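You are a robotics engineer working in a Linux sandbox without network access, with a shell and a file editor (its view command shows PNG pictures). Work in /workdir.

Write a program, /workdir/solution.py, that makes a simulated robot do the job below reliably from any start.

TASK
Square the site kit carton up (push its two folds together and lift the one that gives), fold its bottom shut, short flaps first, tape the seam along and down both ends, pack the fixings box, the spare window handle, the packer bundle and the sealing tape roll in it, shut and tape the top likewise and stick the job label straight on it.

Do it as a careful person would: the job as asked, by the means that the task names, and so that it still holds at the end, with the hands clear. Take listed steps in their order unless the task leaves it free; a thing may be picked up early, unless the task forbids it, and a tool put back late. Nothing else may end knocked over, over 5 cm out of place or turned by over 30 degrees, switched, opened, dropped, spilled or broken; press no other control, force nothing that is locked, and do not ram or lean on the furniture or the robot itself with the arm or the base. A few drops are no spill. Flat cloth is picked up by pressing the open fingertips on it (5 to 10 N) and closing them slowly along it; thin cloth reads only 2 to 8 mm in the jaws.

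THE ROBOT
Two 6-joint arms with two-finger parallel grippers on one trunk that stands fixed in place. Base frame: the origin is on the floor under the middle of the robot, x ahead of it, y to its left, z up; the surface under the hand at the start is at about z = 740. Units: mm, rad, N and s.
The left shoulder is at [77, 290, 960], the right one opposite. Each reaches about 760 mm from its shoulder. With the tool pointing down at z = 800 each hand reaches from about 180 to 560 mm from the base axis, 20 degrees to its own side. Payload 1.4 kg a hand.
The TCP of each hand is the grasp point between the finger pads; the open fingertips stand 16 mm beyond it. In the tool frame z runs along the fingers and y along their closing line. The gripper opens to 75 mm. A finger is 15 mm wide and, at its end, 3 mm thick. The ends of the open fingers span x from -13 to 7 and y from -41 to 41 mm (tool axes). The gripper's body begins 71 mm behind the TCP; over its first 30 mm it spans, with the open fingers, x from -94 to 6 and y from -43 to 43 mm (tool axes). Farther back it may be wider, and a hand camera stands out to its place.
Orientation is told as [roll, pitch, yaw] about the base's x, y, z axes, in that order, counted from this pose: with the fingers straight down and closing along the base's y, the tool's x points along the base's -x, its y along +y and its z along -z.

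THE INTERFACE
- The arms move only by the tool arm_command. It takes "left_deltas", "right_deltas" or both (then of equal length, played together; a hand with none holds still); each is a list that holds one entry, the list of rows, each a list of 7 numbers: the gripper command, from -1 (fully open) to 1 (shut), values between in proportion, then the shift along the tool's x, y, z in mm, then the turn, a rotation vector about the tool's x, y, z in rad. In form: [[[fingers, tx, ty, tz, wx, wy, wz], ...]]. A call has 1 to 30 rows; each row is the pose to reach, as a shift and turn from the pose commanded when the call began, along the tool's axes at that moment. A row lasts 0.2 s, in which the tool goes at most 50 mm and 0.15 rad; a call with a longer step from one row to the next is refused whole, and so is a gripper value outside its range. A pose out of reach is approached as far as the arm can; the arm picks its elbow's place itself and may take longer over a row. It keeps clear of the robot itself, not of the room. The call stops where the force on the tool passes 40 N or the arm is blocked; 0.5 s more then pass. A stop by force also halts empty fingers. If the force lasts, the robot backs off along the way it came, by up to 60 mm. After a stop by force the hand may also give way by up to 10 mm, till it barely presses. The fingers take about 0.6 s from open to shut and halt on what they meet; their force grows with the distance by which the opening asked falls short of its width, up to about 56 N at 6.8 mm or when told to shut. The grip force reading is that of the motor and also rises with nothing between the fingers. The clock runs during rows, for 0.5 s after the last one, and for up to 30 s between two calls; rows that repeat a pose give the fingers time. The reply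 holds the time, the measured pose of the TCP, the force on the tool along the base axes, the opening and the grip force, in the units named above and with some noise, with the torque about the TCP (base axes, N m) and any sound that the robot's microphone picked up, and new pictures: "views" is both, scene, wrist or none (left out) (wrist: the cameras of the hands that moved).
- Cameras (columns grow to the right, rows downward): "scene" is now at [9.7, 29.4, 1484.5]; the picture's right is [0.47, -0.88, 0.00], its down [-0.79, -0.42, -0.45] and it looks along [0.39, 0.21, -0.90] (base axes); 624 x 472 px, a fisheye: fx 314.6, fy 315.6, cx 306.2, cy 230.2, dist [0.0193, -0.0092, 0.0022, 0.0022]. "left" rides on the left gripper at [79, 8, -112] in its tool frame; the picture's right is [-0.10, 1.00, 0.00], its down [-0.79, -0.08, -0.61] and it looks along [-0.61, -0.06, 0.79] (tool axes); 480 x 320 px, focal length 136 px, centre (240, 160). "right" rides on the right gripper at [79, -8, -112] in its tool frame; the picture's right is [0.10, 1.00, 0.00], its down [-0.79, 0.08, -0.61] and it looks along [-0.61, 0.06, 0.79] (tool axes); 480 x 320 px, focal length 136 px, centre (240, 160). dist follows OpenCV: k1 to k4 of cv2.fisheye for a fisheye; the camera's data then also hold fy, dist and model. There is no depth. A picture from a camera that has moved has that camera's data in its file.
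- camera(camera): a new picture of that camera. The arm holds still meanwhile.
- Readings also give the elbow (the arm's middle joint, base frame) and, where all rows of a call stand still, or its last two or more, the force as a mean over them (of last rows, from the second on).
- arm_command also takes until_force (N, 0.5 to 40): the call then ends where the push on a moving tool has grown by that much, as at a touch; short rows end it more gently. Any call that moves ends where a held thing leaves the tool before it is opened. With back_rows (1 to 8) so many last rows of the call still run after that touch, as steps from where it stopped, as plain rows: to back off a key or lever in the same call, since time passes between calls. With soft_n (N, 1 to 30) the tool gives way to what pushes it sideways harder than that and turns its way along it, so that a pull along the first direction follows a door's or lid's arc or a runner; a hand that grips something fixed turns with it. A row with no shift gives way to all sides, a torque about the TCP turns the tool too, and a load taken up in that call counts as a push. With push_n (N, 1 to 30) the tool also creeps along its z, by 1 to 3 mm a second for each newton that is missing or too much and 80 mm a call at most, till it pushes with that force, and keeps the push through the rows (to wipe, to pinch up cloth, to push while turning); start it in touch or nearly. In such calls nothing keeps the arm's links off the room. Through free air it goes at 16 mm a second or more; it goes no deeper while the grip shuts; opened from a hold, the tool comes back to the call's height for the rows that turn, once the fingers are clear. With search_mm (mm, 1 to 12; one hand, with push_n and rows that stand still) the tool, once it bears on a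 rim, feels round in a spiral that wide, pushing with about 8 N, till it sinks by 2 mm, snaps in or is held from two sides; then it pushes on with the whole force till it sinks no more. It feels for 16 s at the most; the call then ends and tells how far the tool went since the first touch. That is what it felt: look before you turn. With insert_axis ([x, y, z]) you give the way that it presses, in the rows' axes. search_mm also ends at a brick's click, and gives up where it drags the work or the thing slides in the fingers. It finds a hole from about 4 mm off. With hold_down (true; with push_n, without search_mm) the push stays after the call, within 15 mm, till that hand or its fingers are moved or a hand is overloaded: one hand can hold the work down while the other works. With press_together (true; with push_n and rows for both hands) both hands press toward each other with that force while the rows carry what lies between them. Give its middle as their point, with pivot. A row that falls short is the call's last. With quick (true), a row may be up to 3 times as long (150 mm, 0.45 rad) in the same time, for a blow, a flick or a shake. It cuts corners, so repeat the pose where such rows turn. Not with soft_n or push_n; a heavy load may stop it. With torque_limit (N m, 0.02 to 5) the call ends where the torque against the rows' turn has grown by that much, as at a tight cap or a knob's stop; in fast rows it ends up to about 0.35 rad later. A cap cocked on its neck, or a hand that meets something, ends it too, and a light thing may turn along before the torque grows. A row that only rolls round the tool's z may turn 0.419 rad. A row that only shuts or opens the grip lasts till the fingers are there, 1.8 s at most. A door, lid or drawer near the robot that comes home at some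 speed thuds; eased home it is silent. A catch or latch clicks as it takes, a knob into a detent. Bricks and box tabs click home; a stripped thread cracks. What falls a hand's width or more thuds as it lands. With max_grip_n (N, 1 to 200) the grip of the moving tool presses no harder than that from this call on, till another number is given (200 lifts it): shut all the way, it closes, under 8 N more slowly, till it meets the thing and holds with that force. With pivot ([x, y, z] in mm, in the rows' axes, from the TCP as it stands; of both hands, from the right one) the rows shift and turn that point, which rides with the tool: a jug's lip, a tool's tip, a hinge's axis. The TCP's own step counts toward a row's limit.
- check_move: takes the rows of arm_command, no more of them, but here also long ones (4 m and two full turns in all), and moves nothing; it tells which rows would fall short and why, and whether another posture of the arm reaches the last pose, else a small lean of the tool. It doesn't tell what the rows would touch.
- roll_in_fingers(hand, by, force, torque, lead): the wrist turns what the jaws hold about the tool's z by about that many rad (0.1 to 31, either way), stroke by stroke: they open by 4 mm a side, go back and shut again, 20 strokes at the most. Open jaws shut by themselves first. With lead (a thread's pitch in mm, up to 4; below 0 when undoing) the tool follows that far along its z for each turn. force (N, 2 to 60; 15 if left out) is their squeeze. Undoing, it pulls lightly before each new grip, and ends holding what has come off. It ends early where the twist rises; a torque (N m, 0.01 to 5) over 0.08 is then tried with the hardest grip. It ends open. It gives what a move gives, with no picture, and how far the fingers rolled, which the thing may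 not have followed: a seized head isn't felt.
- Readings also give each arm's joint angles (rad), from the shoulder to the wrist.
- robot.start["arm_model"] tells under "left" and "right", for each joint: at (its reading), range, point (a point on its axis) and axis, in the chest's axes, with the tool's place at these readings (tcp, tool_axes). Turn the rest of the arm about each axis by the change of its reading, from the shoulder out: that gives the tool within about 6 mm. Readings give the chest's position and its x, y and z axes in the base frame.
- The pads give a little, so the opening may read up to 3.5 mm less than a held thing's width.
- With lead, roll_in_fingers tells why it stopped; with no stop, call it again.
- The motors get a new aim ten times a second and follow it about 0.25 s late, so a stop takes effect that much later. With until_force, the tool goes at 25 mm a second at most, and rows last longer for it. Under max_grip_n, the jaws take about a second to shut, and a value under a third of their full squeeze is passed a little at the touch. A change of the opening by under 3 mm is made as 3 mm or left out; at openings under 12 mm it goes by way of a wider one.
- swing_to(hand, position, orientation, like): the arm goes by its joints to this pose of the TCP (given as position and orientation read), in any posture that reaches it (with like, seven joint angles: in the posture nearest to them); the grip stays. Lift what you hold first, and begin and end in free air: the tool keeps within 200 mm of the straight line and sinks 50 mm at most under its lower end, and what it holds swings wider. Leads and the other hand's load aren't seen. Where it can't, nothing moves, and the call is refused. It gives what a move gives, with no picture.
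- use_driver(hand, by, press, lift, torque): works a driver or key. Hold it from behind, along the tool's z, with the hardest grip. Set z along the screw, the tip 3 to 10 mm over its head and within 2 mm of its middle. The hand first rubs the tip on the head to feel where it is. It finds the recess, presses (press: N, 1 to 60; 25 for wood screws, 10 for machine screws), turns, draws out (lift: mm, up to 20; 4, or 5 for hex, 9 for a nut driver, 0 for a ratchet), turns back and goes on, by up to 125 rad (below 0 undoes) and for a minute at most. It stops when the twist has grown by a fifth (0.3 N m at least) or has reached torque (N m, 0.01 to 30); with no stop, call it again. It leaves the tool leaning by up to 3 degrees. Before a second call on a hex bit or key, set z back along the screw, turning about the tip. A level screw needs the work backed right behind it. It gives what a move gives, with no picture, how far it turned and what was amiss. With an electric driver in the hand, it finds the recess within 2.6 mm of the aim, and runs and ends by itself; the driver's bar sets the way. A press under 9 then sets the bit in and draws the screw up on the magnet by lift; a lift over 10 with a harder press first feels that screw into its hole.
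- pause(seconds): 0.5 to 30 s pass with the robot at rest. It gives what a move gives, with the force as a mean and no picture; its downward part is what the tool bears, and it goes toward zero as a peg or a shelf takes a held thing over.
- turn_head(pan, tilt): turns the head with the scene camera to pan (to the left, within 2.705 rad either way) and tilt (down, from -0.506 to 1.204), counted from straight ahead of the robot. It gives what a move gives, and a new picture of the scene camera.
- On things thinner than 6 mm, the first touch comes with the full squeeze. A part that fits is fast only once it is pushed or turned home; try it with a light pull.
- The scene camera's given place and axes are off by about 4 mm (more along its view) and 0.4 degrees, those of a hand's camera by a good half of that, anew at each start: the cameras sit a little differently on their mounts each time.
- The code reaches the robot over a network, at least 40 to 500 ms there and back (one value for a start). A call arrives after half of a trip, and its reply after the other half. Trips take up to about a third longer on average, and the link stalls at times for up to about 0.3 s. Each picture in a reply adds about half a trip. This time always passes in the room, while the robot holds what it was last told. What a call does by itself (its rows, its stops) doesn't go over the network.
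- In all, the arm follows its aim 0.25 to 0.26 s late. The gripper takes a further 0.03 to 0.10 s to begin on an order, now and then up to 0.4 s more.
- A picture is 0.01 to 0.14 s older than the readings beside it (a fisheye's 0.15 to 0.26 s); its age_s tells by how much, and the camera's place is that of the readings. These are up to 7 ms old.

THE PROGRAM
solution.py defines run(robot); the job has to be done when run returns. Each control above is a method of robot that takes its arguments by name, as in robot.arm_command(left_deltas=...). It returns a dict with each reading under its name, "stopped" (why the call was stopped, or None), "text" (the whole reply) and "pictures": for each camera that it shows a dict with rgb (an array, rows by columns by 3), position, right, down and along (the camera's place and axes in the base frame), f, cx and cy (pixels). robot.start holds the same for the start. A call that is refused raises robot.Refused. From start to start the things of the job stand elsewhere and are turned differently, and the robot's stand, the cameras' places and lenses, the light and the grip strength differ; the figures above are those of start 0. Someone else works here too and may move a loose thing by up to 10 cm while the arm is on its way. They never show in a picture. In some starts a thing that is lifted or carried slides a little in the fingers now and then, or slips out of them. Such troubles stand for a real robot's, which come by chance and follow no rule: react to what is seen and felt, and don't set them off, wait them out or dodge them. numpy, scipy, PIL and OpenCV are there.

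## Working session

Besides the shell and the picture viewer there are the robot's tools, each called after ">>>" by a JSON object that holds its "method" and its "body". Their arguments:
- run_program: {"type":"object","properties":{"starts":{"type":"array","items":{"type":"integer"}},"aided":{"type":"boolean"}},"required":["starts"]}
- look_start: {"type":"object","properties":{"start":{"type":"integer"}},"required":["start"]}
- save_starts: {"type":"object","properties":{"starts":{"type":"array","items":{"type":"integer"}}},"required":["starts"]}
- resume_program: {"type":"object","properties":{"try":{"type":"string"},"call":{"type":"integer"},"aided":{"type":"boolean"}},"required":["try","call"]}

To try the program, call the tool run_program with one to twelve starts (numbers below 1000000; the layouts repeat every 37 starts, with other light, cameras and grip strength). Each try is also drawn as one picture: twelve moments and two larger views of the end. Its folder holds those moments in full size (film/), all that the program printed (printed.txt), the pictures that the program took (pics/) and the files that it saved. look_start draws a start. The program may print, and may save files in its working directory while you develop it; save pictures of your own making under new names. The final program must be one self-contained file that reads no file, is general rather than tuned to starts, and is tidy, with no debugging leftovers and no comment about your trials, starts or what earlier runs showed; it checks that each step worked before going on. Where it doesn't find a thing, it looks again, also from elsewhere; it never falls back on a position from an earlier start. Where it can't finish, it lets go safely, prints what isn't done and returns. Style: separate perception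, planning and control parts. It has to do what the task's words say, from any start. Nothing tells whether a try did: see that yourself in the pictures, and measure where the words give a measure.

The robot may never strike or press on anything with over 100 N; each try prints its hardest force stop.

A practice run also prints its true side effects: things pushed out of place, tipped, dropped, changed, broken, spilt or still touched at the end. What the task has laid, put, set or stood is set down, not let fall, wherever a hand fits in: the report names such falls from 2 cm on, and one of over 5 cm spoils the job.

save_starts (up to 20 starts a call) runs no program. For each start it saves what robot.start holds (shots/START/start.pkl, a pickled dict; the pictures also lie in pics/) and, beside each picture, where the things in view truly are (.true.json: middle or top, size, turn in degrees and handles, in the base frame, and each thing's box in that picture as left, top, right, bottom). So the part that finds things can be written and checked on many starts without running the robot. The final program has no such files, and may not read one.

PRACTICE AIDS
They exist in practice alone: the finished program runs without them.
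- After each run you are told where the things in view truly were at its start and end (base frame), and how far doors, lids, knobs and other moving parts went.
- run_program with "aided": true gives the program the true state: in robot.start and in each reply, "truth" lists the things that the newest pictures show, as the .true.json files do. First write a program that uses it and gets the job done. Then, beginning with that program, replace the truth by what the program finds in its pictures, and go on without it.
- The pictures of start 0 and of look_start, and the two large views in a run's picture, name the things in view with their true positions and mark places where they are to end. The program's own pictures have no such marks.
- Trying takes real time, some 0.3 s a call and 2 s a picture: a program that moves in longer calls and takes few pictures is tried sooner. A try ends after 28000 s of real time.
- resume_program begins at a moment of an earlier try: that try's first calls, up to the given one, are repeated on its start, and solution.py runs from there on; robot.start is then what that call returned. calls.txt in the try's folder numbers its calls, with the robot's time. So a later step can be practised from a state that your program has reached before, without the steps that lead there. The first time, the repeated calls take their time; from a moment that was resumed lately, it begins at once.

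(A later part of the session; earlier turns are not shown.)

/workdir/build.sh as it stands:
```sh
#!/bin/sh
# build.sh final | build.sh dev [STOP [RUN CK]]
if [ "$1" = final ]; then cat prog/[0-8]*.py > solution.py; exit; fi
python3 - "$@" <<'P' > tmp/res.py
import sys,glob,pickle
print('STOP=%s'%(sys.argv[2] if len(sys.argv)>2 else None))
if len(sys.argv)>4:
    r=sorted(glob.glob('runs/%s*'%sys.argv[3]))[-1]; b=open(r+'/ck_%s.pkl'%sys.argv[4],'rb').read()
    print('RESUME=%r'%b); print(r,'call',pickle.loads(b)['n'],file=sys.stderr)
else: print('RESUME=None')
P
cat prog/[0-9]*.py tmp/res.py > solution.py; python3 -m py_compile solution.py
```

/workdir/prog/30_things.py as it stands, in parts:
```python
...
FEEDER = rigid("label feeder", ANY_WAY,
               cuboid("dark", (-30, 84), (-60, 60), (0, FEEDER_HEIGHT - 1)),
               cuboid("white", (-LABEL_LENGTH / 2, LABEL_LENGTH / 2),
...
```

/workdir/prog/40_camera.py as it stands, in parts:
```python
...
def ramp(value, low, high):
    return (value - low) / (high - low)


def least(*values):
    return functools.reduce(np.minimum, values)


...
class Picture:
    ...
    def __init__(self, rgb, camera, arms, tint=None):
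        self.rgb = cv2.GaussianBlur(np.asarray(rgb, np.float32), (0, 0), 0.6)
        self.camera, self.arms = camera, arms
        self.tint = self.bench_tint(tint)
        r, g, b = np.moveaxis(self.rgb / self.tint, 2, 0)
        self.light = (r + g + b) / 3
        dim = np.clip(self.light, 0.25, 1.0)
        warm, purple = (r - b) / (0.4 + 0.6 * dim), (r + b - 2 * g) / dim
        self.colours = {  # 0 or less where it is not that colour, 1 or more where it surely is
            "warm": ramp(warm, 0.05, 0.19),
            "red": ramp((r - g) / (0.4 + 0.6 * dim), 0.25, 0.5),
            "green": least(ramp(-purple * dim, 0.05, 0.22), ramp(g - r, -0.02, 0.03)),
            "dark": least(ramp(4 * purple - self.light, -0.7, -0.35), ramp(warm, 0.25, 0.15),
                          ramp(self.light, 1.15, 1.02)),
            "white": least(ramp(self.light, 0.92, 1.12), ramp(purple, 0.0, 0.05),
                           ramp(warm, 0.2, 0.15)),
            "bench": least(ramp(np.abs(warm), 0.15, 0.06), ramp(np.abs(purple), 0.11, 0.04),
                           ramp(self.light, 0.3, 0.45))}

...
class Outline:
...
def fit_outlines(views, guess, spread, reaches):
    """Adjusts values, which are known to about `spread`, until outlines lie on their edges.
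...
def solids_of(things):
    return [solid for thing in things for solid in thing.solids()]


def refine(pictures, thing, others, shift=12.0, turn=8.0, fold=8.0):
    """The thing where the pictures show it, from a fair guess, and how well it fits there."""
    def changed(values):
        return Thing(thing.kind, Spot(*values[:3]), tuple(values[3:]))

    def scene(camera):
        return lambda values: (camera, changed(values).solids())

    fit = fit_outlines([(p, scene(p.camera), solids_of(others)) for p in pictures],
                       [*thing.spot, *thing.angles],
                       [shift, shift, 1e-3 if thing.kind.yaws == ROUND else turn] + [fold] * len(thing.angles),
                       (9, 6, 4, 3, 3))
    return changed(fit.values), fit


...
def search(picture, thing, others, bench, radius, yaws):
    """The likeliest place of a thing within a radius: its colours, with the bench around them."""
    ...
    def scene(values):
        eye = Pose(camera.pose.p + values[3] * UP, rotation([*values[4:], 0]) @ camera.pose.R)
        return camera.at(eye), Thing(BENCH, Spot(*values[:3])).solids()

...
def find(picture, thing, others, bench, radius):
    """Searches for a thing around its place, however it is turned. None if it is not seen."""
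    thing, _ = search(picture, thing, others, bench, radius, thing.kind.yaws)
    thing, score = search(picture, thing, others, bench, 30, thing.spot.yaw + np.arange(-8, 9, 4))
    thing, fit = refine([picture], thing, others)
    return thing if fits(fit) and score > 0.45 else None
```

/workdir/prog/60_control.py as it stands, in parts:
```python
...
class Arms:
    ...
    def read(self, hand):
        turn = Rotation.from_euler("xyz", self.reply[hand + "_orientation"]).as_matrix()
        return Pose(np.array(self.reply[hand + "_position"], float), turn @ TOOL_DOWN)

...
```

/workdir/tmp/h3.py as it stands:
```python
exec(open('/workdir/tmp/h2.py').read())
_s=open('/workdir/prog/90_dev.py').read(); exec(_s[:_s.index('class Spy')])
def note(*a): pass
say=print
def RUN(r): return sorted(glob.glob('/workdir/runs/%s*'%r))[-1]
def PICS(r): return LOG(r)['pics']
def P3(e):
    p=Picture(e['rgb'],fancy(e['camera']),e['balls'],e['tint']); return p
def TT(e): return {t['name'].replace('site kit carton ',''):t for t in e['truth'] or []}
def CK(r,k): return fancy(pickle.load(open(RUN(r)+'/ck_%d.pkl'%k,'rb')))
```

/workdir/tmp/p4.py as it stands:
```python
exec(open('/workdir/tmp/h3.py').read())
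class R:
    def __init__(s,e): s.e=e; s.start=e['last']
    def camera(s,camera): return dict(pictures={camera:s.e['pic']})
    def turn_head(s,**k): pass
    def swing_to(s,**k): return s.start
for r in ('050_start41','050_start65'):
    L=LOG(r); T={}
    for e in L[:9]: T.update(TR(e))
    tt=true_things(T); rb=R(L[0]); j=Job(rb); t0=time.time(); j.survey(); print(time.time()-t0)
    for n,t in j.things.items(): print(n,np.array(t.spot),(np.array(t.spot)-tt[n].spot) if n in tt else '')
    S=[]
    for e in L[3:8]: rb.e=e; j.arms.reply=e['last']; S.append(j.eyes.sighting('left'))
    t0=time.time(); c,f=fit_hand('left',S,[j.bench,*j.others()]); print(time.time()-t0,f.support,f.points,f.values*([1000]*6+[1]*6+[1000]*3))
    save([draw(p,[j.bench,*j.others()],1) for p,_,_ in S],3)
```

View /workdir/tmp/m.png

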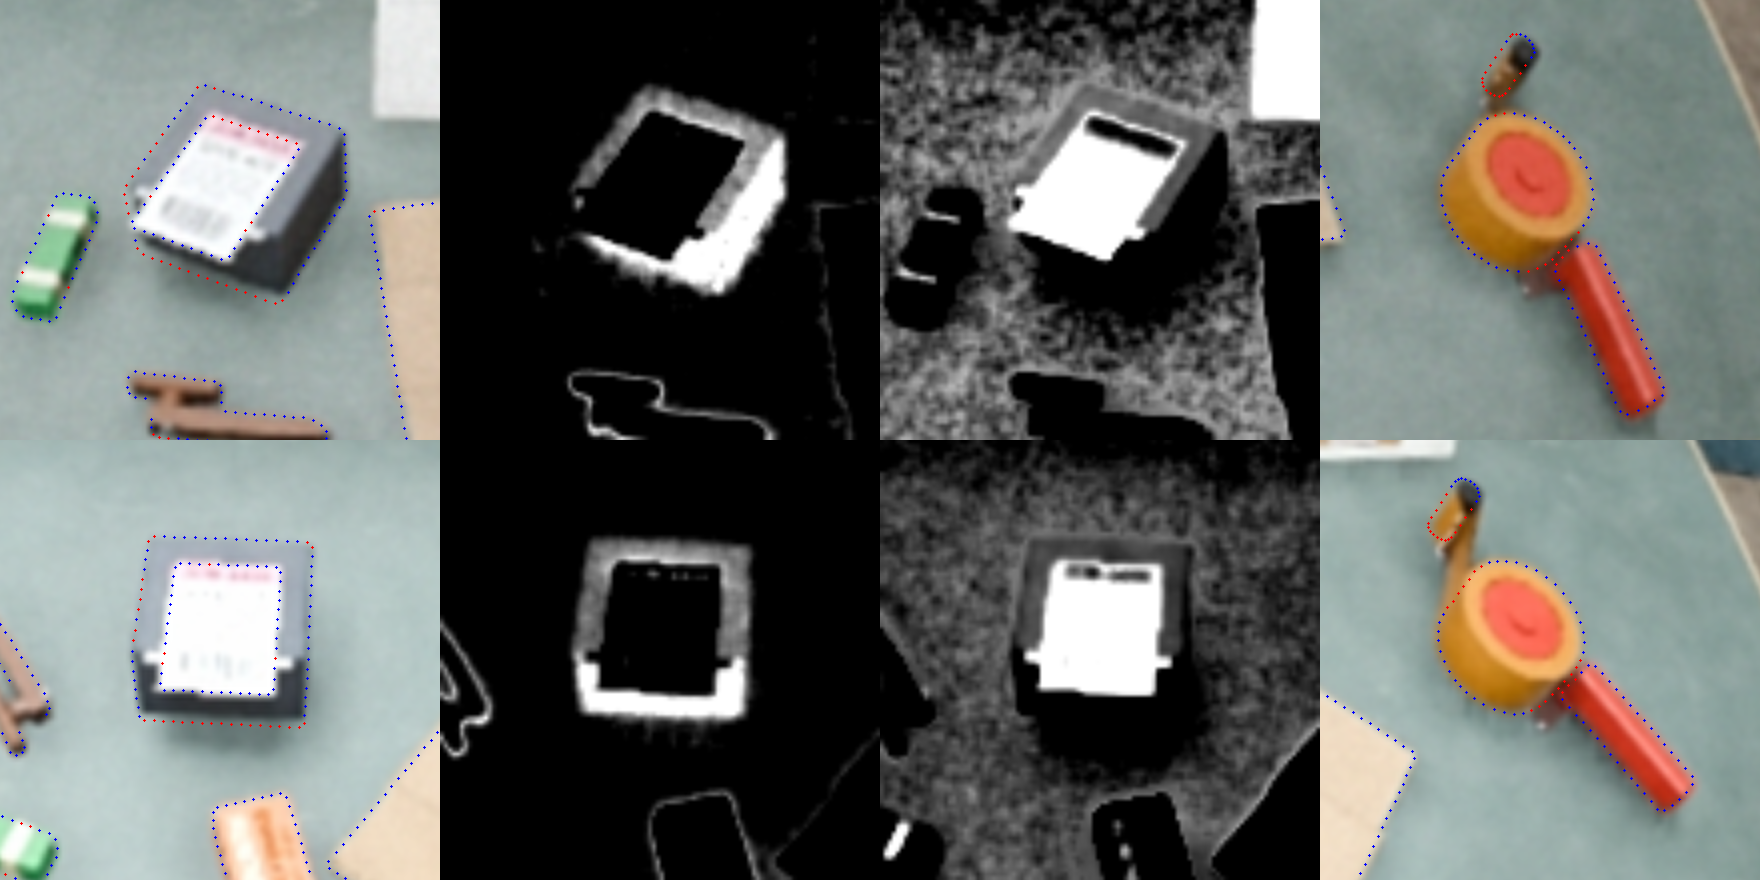

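```bash
cd /workdir; python3 - <<'E'
s=open('prog/30_things.py').read()
s=s.replace('(-30, 84), (-60, 60)','(-23, 84), (-59, 59)')
open('prog/30_things.py','w').write(s)
s=open('prog/40_camera.py').read()
s=s.replace('''least(ramp(4 * purple - self.light, -0.7, -0.35), ramp(warm, 0.25, 0.15),
                          ramp(self.light, 1.15, 1.02)),''','''least(ramp(6 * purple - self.light - 2 * warm, -0.68, -0.33),
                          ramp(warm, 0.25, 0.15), ramp(self.light, 1.15, 1.02)),''')
s=s.replace('''ramp(purple, 0.0, 0.05),
                           ramp(warm, 0.2, 0.15)),''','''ramp(purple, 0.005, 0.055),
                           ramp(warm - purple, 0.15, 0.08)),''')
s=s.replace('''    thing, _ = search(picture, thing, others, bench, radius, thing.kind.yaws)
    thing, score = search(picture, thing, others, bench, 30, thing.spot.yaw + np.arange(-8, 9, 4))
''','''    if radius > 200:
        thing, _ = search(picture, thing, others, bench, radius, thing.kind.yaws)
    thing, score = search(picture, thing, others, bench, 40 if radius > 200 else radius, thing.kind.yaws)
''')
open('prog/40_camera.py','w').write(s)
E
python3 tmp/p4.py
```

```text
8.350137710571289
carton [ 523.3 -126.3  -80.9] [-3.4 -7.4  2.1]
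tape gun [ 436.9 -557.6   12.4] [ 3.9 -1.6  0.4]
leaflet [ 832.9 -219.7   -2.6] 
label feeder [599.4 108.7 -24.2] [-0.6 -2.3  0.8]
fixings box [345.4  22.3  19.9] [-0.6 -3.7  0.9]
window handle [449.5 100.1 -98.3] [-3.5 -2.9 -0.3]
packer bundle [585.6 236.9 -11.9] [-0.4 -2.1  1.1]
sealing tape roll [352.9 285.9   0. ] [-2.1 -3.1 -1. ]
0.69101881980896 0.755698421975453 1711 [ -4.    7.4   5.9  36.8  15.3 -43.1   8.3  -5.4  -0.8   0.9   2.1   2.   -3.9   2.    2. ]
6.3602519035339355
carton [ 464.9 -210.1 -128. ] [ 0.8  0.8 -0. ]
tape gun [ 473.  -622.9   33. ] [3.  2.1 0. ]
leaflet [ 788.5 -411.3    5.4] 
label feeder [582.7  21.6  -3.5] [2.7 0.6 0.5]
fixings box [414.7 -10.3  13.5] [2.7 0.7 0.5]
window handle [599.5 188.3  26.9] [ 7.5  1.3 -1.1]
packer bundle [ 451.3  185.5 -111.5] [   2.3    1.5 -179.5]
sealing tape roll [349.3  73.9  -0. ] [ 1.3  0.9 93. ]
1.4219927787780762 0.8146341463414634 1640 [ -2.2  -4.   15.7  -2.2 -16.  -12.7   6.7   2.3   0.1   1.1   0.6  -3.2  -0.9   0.8   0.1]
```

View /workdir/tmp/m.png

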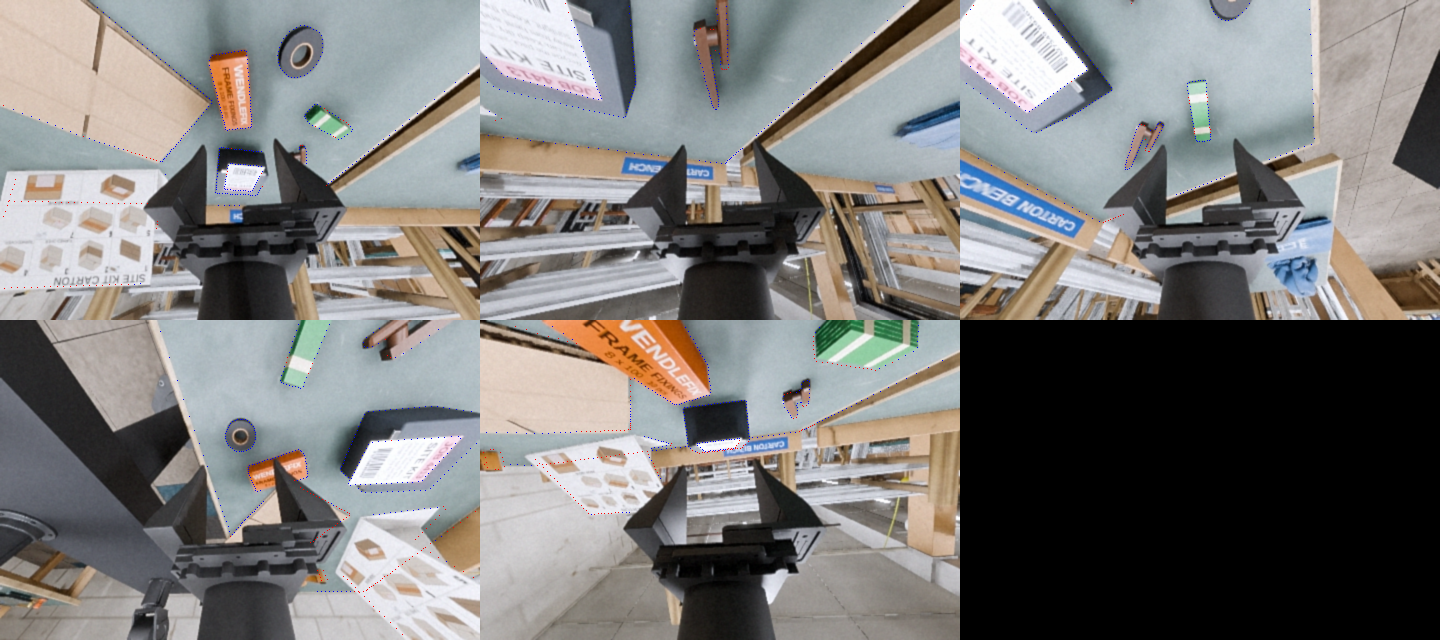

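```bash
cd /workdir; python3 - <<'E'
s=open('prog/40_camera.py').read()
s=s.replace('thing, fit = refine([picture], thing, others)\n    return thing if','thing, fit = refine([picture], thing, others)\n    return thing if')
s=s.replace('def refine(pictures, thing, others, shift=12.0, turn=8.0, fold=8.0):','def refine(pictures, thing, others, shift=12.0, turn=8.0):')
s=s.replace('''    fit = fit_outlines([(p, scene(p.camera), solids_of(others)) for p in pictures],''','''    fold = 0.1 if thing.kind is LYING and thing.angles[0] < 5 else 8.0
    fit = fit_outlines([(p, scene(p.camera), solids_of(others)) for p in pictures],''')
open('prog/40_camera.py','w').write(s)
E
./build.sh dev
```

```text
(no output)
```

>>> {"method": "run_program", "body": {"starts": [105,106,107,108,118,119,128,132], "aided": true}}

```text
start 105: the program ran to its end; ended at 107 s after 42 calls; force stops 0; side effects: none; picture: runs/052_start105/film.png
truly, at the start (base frame, mm): fixings box middle [289.0, 47.0, 756.0], turned -141.0 degrees; site kit carton inside top [387.0, -312.0, 818.0], turned 7.0 degrees; spare window handle middle [406.0, 17.0, 749.0], turned -105.0 degrees; packer bundle middle [365.0, 251.0, 752.0], turned -37.0 degrees; sealing tape roll middle [484.0, 147.0, 750.0], turned -176.0 degrees; job label middle [545.0, 13.0, 815.0], turned -91.0 degrees; site kit carton left wall middle [348.0, -274.0, 748.0], turned to 2.0 degrees (shut 90.0, open 0.0); site kit carton left top flap middle [338.0, -192.0, 748.0], turned to 0.0 degrees (shut 90.0, open 0.0); site kit carton front top flap middle [373.0, -184.0, 742.0], turned to 0.0 degrees (shut 90.0, open 0.0); site kit carton left bottom flap middle [357.0, -356.0, 748.0], turned to 0.0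 degrees (shut 90.0, open 0.0); site kit carton front bottom flap middle [392.0, -356.0, 742.0], turned to 0.0 degrees (shut 90.0, open 0.0); site kit carton back wall middle [531.0, -253.0, 751.0], turned to 178.0 degrees (shut 90.0, open 0.0); site kit carton back top flap middle [522.0, -167.0, 751.0], turned to 0.0 degrees (shut 90.0, open 0.0); site kit carton back bottom flap middle [541.0, -339.0, 751.0], turned to 0.0 degrees (shut 90.0, open 0.0); site kit carton right top flap middle [557.0, -167.0, 744.0], turned to -0.0 degrees (shut 90.0, open 0.0); red tape gun middle [474.0, -513.0, 769.0], turned 22.0 degrees
truly, at the end (base frame, mm): fixings box middle [289.0, 47.0, 756.0], turned -141.0 degrees; site kit carton inside top [387.0, -312.0, 818.0], turned 7.0 degrees; spare window handle middle [406.0, 17.0, 749.0], turned -105.0 degrees; packer bundle middle [365.0, 251.0, 752.0], turned -37.0 degrees; sealing tape roll middle [484.0, 147.0, 750.0], turned -176.0 degrees; job label middle [545.0, 13.0, 815.0], turned -91.0 degrees; site kit carton left bottom flap middle [357.0, -356.0, 748.0], turned to 0.0 degrees (shut 90.0, open 0.0); site kit carton front bottom flap middle [392.0, -356.0, 742.0], turned to 0.0 degrees (shut 90.0, open 0.0)
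truly, parts that move: site kit carton left wall turns from 90 (shut) to 0 (open) degrees: 2 at the start, 2 to 2 on the way, 2 at the end; site kit carton left top flap turns from 90 (shut) to 0 (open) degrees: 0 at the start, 0 to 0 on the way, 0 at the end; site kit carton front top flap turns from 90 (shut) to 0 (open) degrees: 0 at the start, 0 to 0 on the way, 0 at the end; site kit carton left bottom flap turns from 90 (shut) to 0 (open) degrees: 0 at the start, 0 to 0 on the way, 0 at the end; site kit carton front bottom flap turns from 90 (shut) to 0 (open) degrees: 0 at the start, 0 to 0 on the way, 0 at the end; site kit carton back wall turns from 90 (shut) to 0 (open) degrees: 178 at the start, 178 to 178 on the way, 178 at the end; site kit carton back top flap turns from 90 (shut) to 0 (open) degrees: 0 at the start, 0 to 0 on the way, 0 at the end; site kit carton back bottom flap turns from 90 (shut) to 0 (open) degrees: 0 at the start, 0 to 0 on the way, 0 at the end
#42 ended after 2 hovers

start 106: the program ran to its end; ended at 106 s after 39 calls; force stops 0; side effects: none; picture: runs/052_start106/film.png
truly, at the start (base frame, mm): site kit carton middle [480.0, -275.0, 742.0], turned -90.0 degrees; fixings box middle [364.0, -96.0, 756.0], turned -55.0 degrees; site kit carton inside top [438.0, -275.0, 818.0], turned -90.0 degrees; spare window handle middle [568.0, 81.0, 749.0], turned -89.0 degrees; packer bundle middle [670.0, -123.0, 752.0], turned 2.0 degrees; sealing tape roll middle [416.0, 151.0, 750.0], turned 18.0 degrees; job label middle [660.0, -20.0, 815.0], turned -90.0 degrees; site kit carton left bottom flap middle [398.0, -240.0, 748.0], turned to 0.0 degrees (shut 90.0, open 0.0); site kit carton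 front bottom flap middle [394.0, -275.0, 742.0], turned to 0.0 degrees (shut 90.0, open 0.0); site kit carton left wall middle [480.0, -240.0, 748.0], turned to 2.0 degrees (shut 90.0, open 0.0); site kit carton back bottom flap middle [394.0, -425.0, 751.0], turned to 0.0 degrees (shut 90.0, open 0.0); site kit carton back wall middle [480.0, -425.0, 751.0], turned to 178.0 degrees (shut 90.0, open 0.0); site kit carton left top flap middle [562.0, -240.0, 748.0], turned to 0.0 degrees (shut 90.0, open 0.0); site kit carton back top flap middle [566.0, -425.0, 751.0], turned to 0.0 degrees (shut 90.0, open 0.0)
truly, at the end (base frame, mm): site kit carton middle [480.0, -275.0, 742.0], turned -90.0 degrees; fixings box middle [364.0, -96.0, 756.0], turned -55.0 degrees; site kit carton inside top [438.0, -275.0, 818.0], turned -90.0 degrees; spare window handle middle [568.0, 81.0, 749.0], turned -89.0 degrees; packer bundle middle [670.0, -123.0, 752.0], turned 2.0 degrees; sealing tape roll middle [416.0, 151.0, 750.0], turned 18.0 degrees; job label middle [660.0, -20.0, 815.0], turned -90.0 degrees; site kit carton back bottom flap middle [394.0, -425.0, 751.0], turned to 0.0 degrees (shut 90.0, open 0.0)
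truly, parts that move: site kit carton left bottom flap turns from 90 (shut) to 0 (open) degrees: 0 at the start, 0 to 0 on the way, 0 at the end; site kit carton front bottom flap turns from 90 (shut) to 0 (open) degrees: 0 at the start, 0 to 0 on the way, 0 at the end; site kit carton left wall turns from 90 (shut) to 0 (open) degrees: 2 at the start, 2 to 2 on the way, 2 at the end; site kit carton back bottom flap turns from 90 (shut) to 0 (open) degrees: 0 at the start, 0 to 0 on the way, 0 at the end; site kit carton back wall turns from 90 (shut) to 0 (open) degrees: 178 at the start, 178 to 178 on the way, 178 at the end; site kit carton left top flap turns from 90 (shut) to 0 (open) degrees: 0 at the start, 0 to 0 on the way, 0 at the end; site kit carton back top flap turns from 90 (shut) to 0 (open) degrees: 0 at the start, 0 to 0 on the way, 0 at the end; site kit carton front top flap turns from 90 (shut) to 0 (open) degrees: 0 at the start, 0 to 0 on the way, 0 at the end
#39 ended after 2 hovers

start 107: the program ran to its end; ended at 100 s after 39 calls; force stops 0; side effects: none; picture: runs/052_start107/film.png
truly, at the start (base frame, mm): fixings box middle [427.0, -51.0, 756.0], turned 178.0 degrees; site kit carton inside top [523.0, -228.0, 818.0], turned -125.0 degrees; spare window handle middle [541.0, 84.0, 749.0], turned 176.0 degrees; packer bundle middle [570.0, 174.0, 752.0], turned -31.0 degrees; sealing tape roll middle [413.0, 70.0, 750.0], turned 38.0 degrees; job label middle [686.0, 85.0, 815.0], turned -93.0 degrees; site kit carton back bottom flap middle [402.0, -326.0, 751.0], turned to 0.0 degrees (shut 90.0, open 0.0); site kit carton right bottom flap middle [385.0, -357.0, 744.0], turned to -0.0 degrees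 (shut 90.0, open 0.0); site kit carton front bottom flap middle [487.0, -203.0, 742.0], turned to 0.0 degrees (shut 90.0, open 0.0); site kit carton left bottom flap middle [510.0, -176.0, 748.0], turned to 0.0 degrees (shut 90.0, open 0.0); site kit carton back wall middle [473.0, -375.0, 751.0], turned to 178.0 degrees (shut 90.0, open 0.0); site kit carton left wall middle [578.0, -223.0, 748.0], turned to 2.0 degrees (shut 90.0, open 0.0); site kit carton back top flap middle [544.0, -424.0, 751.0], turned to 0.0 degrees (shut 90.0, open 0.0); site kit carton left top flap middle [646.0, -270.0, 748.0], turned to 0.0 degrees (shut 90.0, open 0.0)
truly, at the end (base frame, mm): fixings box middle [427.0, -51.0, 756.0], turned 178.0 degrees; site kit carton inside top [523.0, -228.0, 818.0], turned -125.0 degrees; spare window handle middle [541.0, 84.0, 749.0], turned 176.0 degrees; packer bundle middle [570.0, 174.0, 752.0], turned -31.0 degrees; sealing tape roll middle [413.0, 70.0, 750.0], turned 38.0 degrees; job label middle [686.0, 85.0, 815.0], turned -93.0 degrees; site kit carton right bottom flap middle [385.0, -357.0, 744.0], turned to -0.0 degrees (shut 90.0, open 0.0); site kit carton back bottom flap middle [402.0, -326.0, 751.0], turned to 0.0 degrees (shut 90.0, open 0.0); site kit carton right wall middle [453.0, -404.0, 744.0], turned to 2.0 degrees (shut 90.0, open 0.0)
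truly, parts that move: site kit carton back bottom flap turns from 90 (shut) to 0 (open) degrees: 0 at the start, 0 to 0 on the way, 0 at the end; site kit carton right bottom flap turns from 90 (shut) to 0 (open) degrees: -0 at the start, -0 to -0 on the way, -0 at the end; site kit carton front bottom flap turns from 90 (shut) to 0 (open) degrees: 0 at the start, 0 to 0 on the way, 0 at the end; site kit carton left bottom flap turns from 90 (shut) to 0 (open) degrees: 0 at the start, 0 to 0 on the way, 0 at the end; site kit carton back wall turns from 90 (shut) to 0 (open) degrees: 178 at the start, 178 to 178 on the way, 178 at the end; site kit carton left wall turns from 90 (shut) to 0 (open) degrees: 2 at the start, 2 to 2 on the way, 2 at the end; site kit carton back top flap turns from 90 (shut) to 0 (open) degrees: 0 at the start, 0 to 0 on the way, 0 at the end; site kit carton left top flap turns from 90 (shut) to 0 (open) degrees: 0 at the start, 0 to 0 on the way, 0 at the end
#39 ended after 2 hovers

start 108: the program ran to its end; ended at 14 s after 8 calls; force stops 0; side effects: none; picture: runs/052_start108/film.png
truly, at the start (base frame, mm): fixings box middle [433.0, -46.0, 756.0], turned -6.0 degrees; site kit carton inside top [470.0, -203.0, 818.0], turned -99.0 degrees; spare window handle middle [487.0, 315.0, 749.0], turned 150.0 degrees; packer bundle middle [481.0, 87.0, 752.0], turned -35.0 degrees; sealing tape roll middle [597.0, 198.0, 750.0], turned -67.0 degrees; job label middle [614.0, 51.0, 815.0], turned -117.0 degrees; site kit carton left bottom flap middle [436.0, -162.0, 748.0], turned to 0.0 degrees (shut 90.0, open 0.0); site kit carton front bottom flap middle [427.0, -196.0, 742.0], turned to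 0.0 degrees (shut 90.0, open 0.0); site kit carton left wall middle [517.0, -175.0, 748.0], turned to 2.0 degrees (shut 90.0, open 0.0); site kit carton back bottom flap middle [403.0, -344.0, 751.0], turned to 0.0 degrees (shut 90.0, open 0.0); site kit carton back wall middle [489.0, -357.0, 751.0], turned to 178.0 degrees (shut 90.0, open 0.0); site kit carton left top flap middle [599.0, -187.0, 748.0], turned to 0.0 degrees (shut 90.0, open 0.0); site kit carton back top flap middle [574.0, -371.0, 751.0], turned to 0.0 degrees (shut 90.0, open 0.0); label feeder middle [637.0, 39.0, 777.0], turned -117.0 degrees
truly, at the end (base frame, mm): fixings box middle [433.0, -46.0, 756.0], turned -6.0 degrees; site kit carton inside top [470.0, -203.0, 818.0], turned -99.0 degrees; spare window handle middle [487.0, 315.0, 749.0], turned 150.0 degrees; packer bundle middle [481.0, 87.0, 752.0], turned -35.0 degrees; sealing tape roll middle [597.0, 198.0, 750.0], turned -67.0 degrees; job label middle [614.0, 51.0, 815.0], turned -117.0 degrees; site kit carton right bottom flap middle [402.0, -379.0, 744.0], turned to -0.0 degrees (shut 90.0, open 0.0); site kit carton back bottom flap middle [403.0, -344.0, 751.0], turned to 0.0 degrees (shut 90.0, open 0.0)
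truly, parts that move: site kit carton left bottom flap turns from 90 (shut) to 0 (open) degrees: 0 at the start, 0 to 0 on the way, 0 at the end; site kit carton front bottom flap turns from 90 (shut) to 0 (open) degrees: 0 at the start, 0 to 0 on the way, 0 at the end; site kit carton left wall turns from 90 (shut) to 0 (open) degrees: 2 at the start, 2 to 2 on the way, 2 at the end; site kit carton back bottom flap turns from 90 (shut) to 0 (open) degrees: 0 at the start, 0 to 0 on the way, 0 at the end; site kit carton back wall turns from 90 (shut) to 0 (open) degrees: 178 at the start, 178 to 178 on the way, 178 at the end; site kit carton left top flap turns from 90 (shut) to 0 (open) degrees: 0 at the start, 0 to 0 on the way, 0 at the end; site kit carton back top flap turns from 90 (shut) to 0 (open) degrees: 0 at the start, 0 to 0 on the way, 0 at the end; site kit carton right bottom flap turns from 90 (shut) to 0 (open) degrees: -0 at the start, -0 to -0 on the way, -0 at the end
#7 FAILED in 1 calibrate Refused('-1.0026666666666664 is not a number from -1 to 1')

start 118: the program ran to its end; ended at 95 s after 37 calls; force stops 0; side effects: none; picture: runs/052_start118/film.png
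truly, at the start (base frame, mm): fixings box middle [514.0, 23.0, 756.0], turned 47.0 degrees; site kit carton inside top [460.0, -277.0, 818.0], turned 26.0 degrees; spare window handle middle [380.0, 291.0, 749.0], turned -179.0 degrees; packer bundle middle [509.0, 171.0, 752.0], turned -42.0 degrees; sealing tape roll middle [374.0, 71.0, 750.0], turned -166.0 degrees; job label middle [657.0, 30.0, 815.0], turned -87.0 degrees; site kit carton left top flap middle [374.0, -180.0, 748.0], turned to 0.0 degrees (shut 90.0, open 0.0); site kit carton left wall middle [410.0, -255.0, 748.0], turned to 2.0 degrees (shut 90.0, open 0.0); site kit carton front top flap middle [404.0, -162.0, 742.0], turned to 0.0 degrees (shut 90.0, open 0.0); site kit carton left bottom flap middle [446.0, -329.0, 748.0], turned to 0.0 degrees (shut 90.0, open 0.0); site kit carton front bottom flap middle [480.0, -317.0, 742.0], turned to 0.0 degrees (shut 90.0, open 0.0); site kit carton back top flap middle [539.0, -96.0, 751.0], turned to 0.0 degrees (shut 90.0, open 0.0); site kit carton back wall middle [576.0, -173.0, 751.0], turned to 178.0 degrees (shut 90.0, open 0.0); site kit carton back bottom flap middle [614.0, -251.0, 751.0], turned to 0.0 degrees (shut 90.0, open 0.0); site kit carton right top flap middle [572.0, -84.0, 744.0], turned to -0.0 degrees (shut 90.0, open 0.0)
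truly, at the end (base frame, mm): site kit carton middle [442.0, -239.0, 742.0], turned 26.0 degrees; fixings box middle [514.0, 23.0, 756.0], turned 47.0 degrees; site kit carton inside top [460.0, -277.0, 818.0], turned 26.0 degrees; spare window handle middle [380.0, 291.0, 749.0], turned -179.0 degrees; packer bundle middle [509.0, 171.0, 752.0], turned -42.0 degrees; sealing tape roll middle [374.0, 71.0, 750.0], turned -166.0 degrees; job label middle [657.0, 30.0, 815.0], turned -87.0 degrees
truly, parts that move: site kit carton left top flap turns from 90 (shut) to 0 (open) degrees: 0 at the start, 0 to 0 on the way, 0 at the end; site kit carton left wall turns from 90 (shut) to 0 (open) degrees: 2 at the start, 2 to 2 on the way, 2 at the end; site kit carton front top flap turns from 90 (shut) to 0 (open) degrees: 0 at the start, 0 to 0 on the way, 0 at the end; site kit carton left bottom flap turns from 90 (shut) to 0 (open) degrees: 0 at the start, 0 to 0 on the way, 0 at the end; site kit carton front bottom flap turns from 90 (shut) to 0 (open) degrees: 0 at the start, 0 to 0 on the way, 0 at the end; site kit carton back top flap turns from 90 (shut) to 0 (open) degrees: 0 at the start, 0 to 0 on the way, 0 at the end; site kit carton back wall turns from 90 (shut) to 0 (open) degrees: 178 at the start, 178 to 178 on the way, 178 at the end; site kit carton back bottom flap turns from 90 (shut) to 0 (open) degrees: 0 at the start, 0 to 0 on the way, 0 at the end
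#37 ended after 2 hovers

start 119: the program ran to its end; ended at 111 s after 37 calls; force stops 0; side effects: none; picture: runs/052_start119/film.png
truly, at the start (base frame, mm): site kit carton middle [397.0, -279.0, 742.0], turned -66.0 degrees; fixings box middle [409.0, -76.0, 756.0], turned -4.0 degrees; site kit carton inside top [359.0, -296.0, 818.0], turned -66.0 degrees; spare window handle middle [449.0, 60.0, 749.0], turned 95.0 degrees; packer bundle middle [594.0, 82.0, 752.0], turned -109.0 degrees; sealing tape roll middle [363.0, 79.0, 750.0], turned -78.0 degrees; job label middle [550.0, -71.0, 815.0], turned -103.0 degrees; site kit carton left bottom flap middle [308.0, -280.0, 748.0], turned to 0.0 degrees (shut 90.0, open 0.0); site kit carton front bottom flap middle [318.0, -314.0, 742.0], turned to 0.0 degrees (shut 90.0, open 0.0); site kit carton left wall middle [383.0, -247.0, 748.0], turned to 2.0 degrees (shut 90.0, open 0.0); site kit carton left top flap middle [459.0, -214.0, 748.0], turned to 0.0 degrees (shut 90.0, open 0.0); site kit carton front top flap middle [477.0, -244.0, 742.0], turned to 0.0 degrees (shut 90.0, open 0.0); site kit carton back bottom flap middle [379.0, -451.0, 751.0], turned to 0.0 degrees (shut 90.0, open 0.0); site kit carton back wall middle [458.0, -416.0, 751.0], turned to 178.0 degrees (shut 90.0, open 0.0); site kit carton back top flap middle [537.0, -382.0, 751.0], turned to 0.0 degrees (shut 90.0, open 0.0); label feeder middle [575.0, -76.0, 777.0], turned -103.0 degrees
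truly, at the end (base frame, mm): site kit carton middle [397.0, -279.0, 742.0], turned -66.0 degrees; fixings box middle [409.0, -76.0, 756.0], turned -4.0 degrees; site kit carton inside top [359.0, -296.0, 818.0], turned -66.0 degrees; spare window handle middle [449.0, 60.0, 749.0], turned 95.0 degrees; packer bundle middle [594.0, 82.0, 752.0], turned -109.0 degrees; sealing tape roll middle [363.0, 79.0, 750.0], turned -78.0 degrees; job label middle [550.0, -71.0, 815.0], turned -103.0 degrees; site kit carton back bottom flap middle [379.0, -451.0, 751.0], turned to 0.0 degrees (shut 90.0, open 0.0); site kit carton front bottom flap middle [318.0, -314.0, 742.0], turned to 0.0 degrees (shut 90.0, open 0.0); site kit carton left bottom flap middle [308.0, -280.0, 748.0], turned to 0.0 degrees (shut 90.0, open 0.0); site kit carton back wall middle [458.0, -416.0, 751.0], turned to 178.0 degrees (shut 90.0, open 0.0)
truly, parts that move: site kit carton left bottom flap turns from 90 (shut) to 0 (open) degrees: 0 at the start, 0 to 0 on the way, 0 at the end; site kit carton front bottom flap turns from 90 (shut) to 0 (open) degrees: 0 at the start, 0 to 0 on the way, 0 at the end; site kit carton left wall turns from 90 (shut) to 0 (open) degrees: 2 at the start, 2 to 2 on the way, 2 at the end; site kit carton left top flap turns from 90 (shut) to 0 (open) degrees: 0 at the start, 0 to 0 on the way, 0 at the end; site kit carton front top flap turns from 90 (shut) to 0 (open) degrees: 0 at the start, 0 to 0 on the way, 0 at the end; site kit carton back bottom flap turns from 90 (shut) to 0 (open) degrees: 0 at the start, 0 to 0 on the way, 0 at the end; site kit carton back wall turns from 90 (shut) to 0 (open) degrees: 178 at the start, 178 to 178 on the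 way, 178 at the end; site kit carton back top flap turns from 90 (shut) to 0 (open) degrees: 0 at the start, 0 to 0 on the way, 0 at the end
#37 ended after 2 hovers

start 128: the program ran to its end; ended at 112 s after 39 calls; force stops 0; side effects: none; picture: runs/052_start128/film.png
truly, at the start (base frame, mm): fixings box middle [417.0, 210.0, 756.0], turned -91.0 degrees; site kit carton inside top [488.0, -125.0, 818.0], turned -90.0 degrees; spare window handle middle [568.0, 223.0, 749.0], turned 34.0 degrees; packer bundle middle [736.0, 14.0, 752.0], turned 155.0 degrees; sealing tape roll middle [606.0, 68.0, 750.0], turned -92.0 degrees; job label middle [710.0, 130.0, 815.0], turned -90.0 degrees; site kit carton left bottom flap middle [448.0, -90.0, 748.0], turned to 0.0 degrees (shut 90.0, open 0.0); site kit carton front bottom flap middle [444.0, -125.0, 742.0], turned to 0.0 degrees (shut 90.0, open 0.0); site kit carton back bottom flap middle [444.0, -275.0, 751.0], turned to 0.0 degrees (shut 90.0, open 0.0); site kit carton left wall middle [530.0, -90.0, 748.0], turned to 2.0 degrees (shut 90.0, open 0.0); site kit carton back wall middle [530.0, -275.0, 751.0], turned to 178.0 degrees (shut 90.0, open 0.0); site kit carton left top flap middle [612.0, -90.0, 748.0], turned to 0.0 degrees (shut 90.0, open 0.0); site kit carton back top flap middle [616.0, -275.0, 751.0], turned to 0.0 degrees (shut 90.0, open 0.0); label feeder middle [736.0, 130.0, 777.0], turned -90.0 degrees
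truly, at the end (base frame, mm): fixings box middle [417.0, 210.0, 756.0], turned -91.0 degrees; site kit carton inside top [488.0, -125.0, 818.0], turned -90.0 degrees; spare window handle middle [568.0, 223.0, 749.0], turned 34.0 degrees; packer bundle middle [736.0, 14.0, 752.0], turned 155.0 degrees; sealing tape roll middle [606.0, 68.0, 750.0], turned -92.0 degrees; job label middle [710.0, 130.0, 815.0], turned -90.0 degrees
truly, parts that move: site kit carton left bottom flap turns from 90 (shut) to 0 (open) degrees: 0 at the start, 0 to 0 on the way, 0 at the end; site kit carton front bottom flap turns from 90 (shut) to 0 (open) degrees: 0 at the start, 0 to 0 on the way, 0 at the end; site kit carton back bottom flap turns from 90 (shut) to 0 (open) degrees: 0 at the start, 0 to 0 on the way, 0 at the end; site kit carton left wall turns from 90 (shut) to 0 (open) degrees: 2 at the start, 2 to 2 on the way, 2 at the end; site kit carton back wall turns from 90 (shut) to 0 (open) degrees: 178 at the start, 178 to 178 on the way, 178 at the end; site kit carton left top flap turns from 90 (shut) to 0 (open) degrees: 0 at the start, 0 to 0 on the way, 0 at the end; site kit carton back top flap turns from 90 (shut) to 0 (open) degrees: 0 at the start, 0 to 0 on the way, 0 at the end; site kit carton front top flap turns from 90 (shut) to 0 (open) degrees: 0 at the start, 0 to 0 on the way, 0 at the end
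#39 ended after 2 hovers

start 132: the program ran to its end; ended at 110 s after 46 calls; force stops 0; side effects: none; picture: runs/052_start132/film.png
truly, at the start (base frame, mm): fixings box middle [409.0, 126.0, 756.0], turned -31.0 degrees; site kit carton inside top [379.0, -74.0, 818.0], turned -81.0 degrees; spare window handle middle [473.0, 331.0, 749.0], turned -150.0 degrees; packer bundle middle [291.0, 136.0, 752.0], turned -106.0 degrees; sealing tape roll middle [281.0, 337.0, 750.0], turned -82.0 degrees; job label middle [567.0, 182.0, 815.0], turned -75.0 degrees; site kit carton left bottom flap middle [334.0, -45.0, 748.0], turned to 0.0 degrees (shut 90.0, open 0.0); site kit carton front bottom flap middle [335.0, -81.0, 742.0], turned to 0.0 degrees (shut 90.0, open 0.0); site kit carton left wall middle [415.0, -33.0, 748.0], turned to 2.0 degrees (shut 90.0, open 0.0); site kit carton back bottom flap middle [358.0, -229.0, 751.0], turned to 0.0 degrees (shut 90.0, open 0.0); site kit carton left top flap middle [496.0, -20.0, 748.0], turned to 0.0 degrees (shut 90.0, open 0.0); site kit carton back wall middle [443.0, -215.0, 751.0], turned to 178.0 degrees (shut 90.0, open 0.0); site kit carton back top flap middle [529.0, -202.0, 751.0], turned to 0.0 degrees (shut 90.0, open 0.0); label feeder middle [592.0, 189.0, 777.0], turned -75.0 degrees
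truly, at the end (base frame, mm): site kit carton middle [420.0, -67.0, 742.0], turned -81.0 degrees; fixings box middle [409.0, 126.0, 756.0], turned -31.0 degrees; site kit carton inside top [379.0, -74.0, 818.0], turned -81.0 degrees; spare window handle middle [473.0, 331.0, 749.0], turned -150.0 degrees; packer bundle middle [291.0, 136.0, 752.0], turned -106.0 degrees; sealing tape roll middle [281.0, 337.0, 750.0], turned -82.0 degrees; job label middle [567.0, 182.0, 815.0], turned -75.0 degrees
truly, parts that move: site kit carton left bottom flap turns from 90 (shut) to 0 (open) degrees: 0 at the start, 0 to 0 on the way, 0 at the end; site kit carton front bottom flap turns from 90 (shut) to 0 (open) degrees: 0 at the start, 0 to 0 on the way, 0 at the end; site kit carton left wall turns from 90 (shut) to 0 (open) degrees: 2 at the start, 2 to 2 on the way, 2 at the end; site kit carton back bottom flap turns from 90 (shut) to 0 (open) degrees: 0 at the start, 0 to 0 on the way, 0 at the end; site kit carton left top flap turns from 90 (shut) to 0 (open) degrees: 0 at the start, 0 to 0 on the way, 0 at the end; site kit carton back wall turns from 90 (shut) to 0 (open) degrees: 178 at the start, 178 to 178 on the way, 178 at the end; site kit carton back top flap turns from 90 (shut) to 0 (open) degrees: 0 at the start, 0 to 0 on the way, 0 at the end; site kit carton front top flap turns from 90 (shut) to 0 (open) degrees: 0 at the start, 0 to 0 on the way, 0 at the end
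#46 ended after 2 hovers
```

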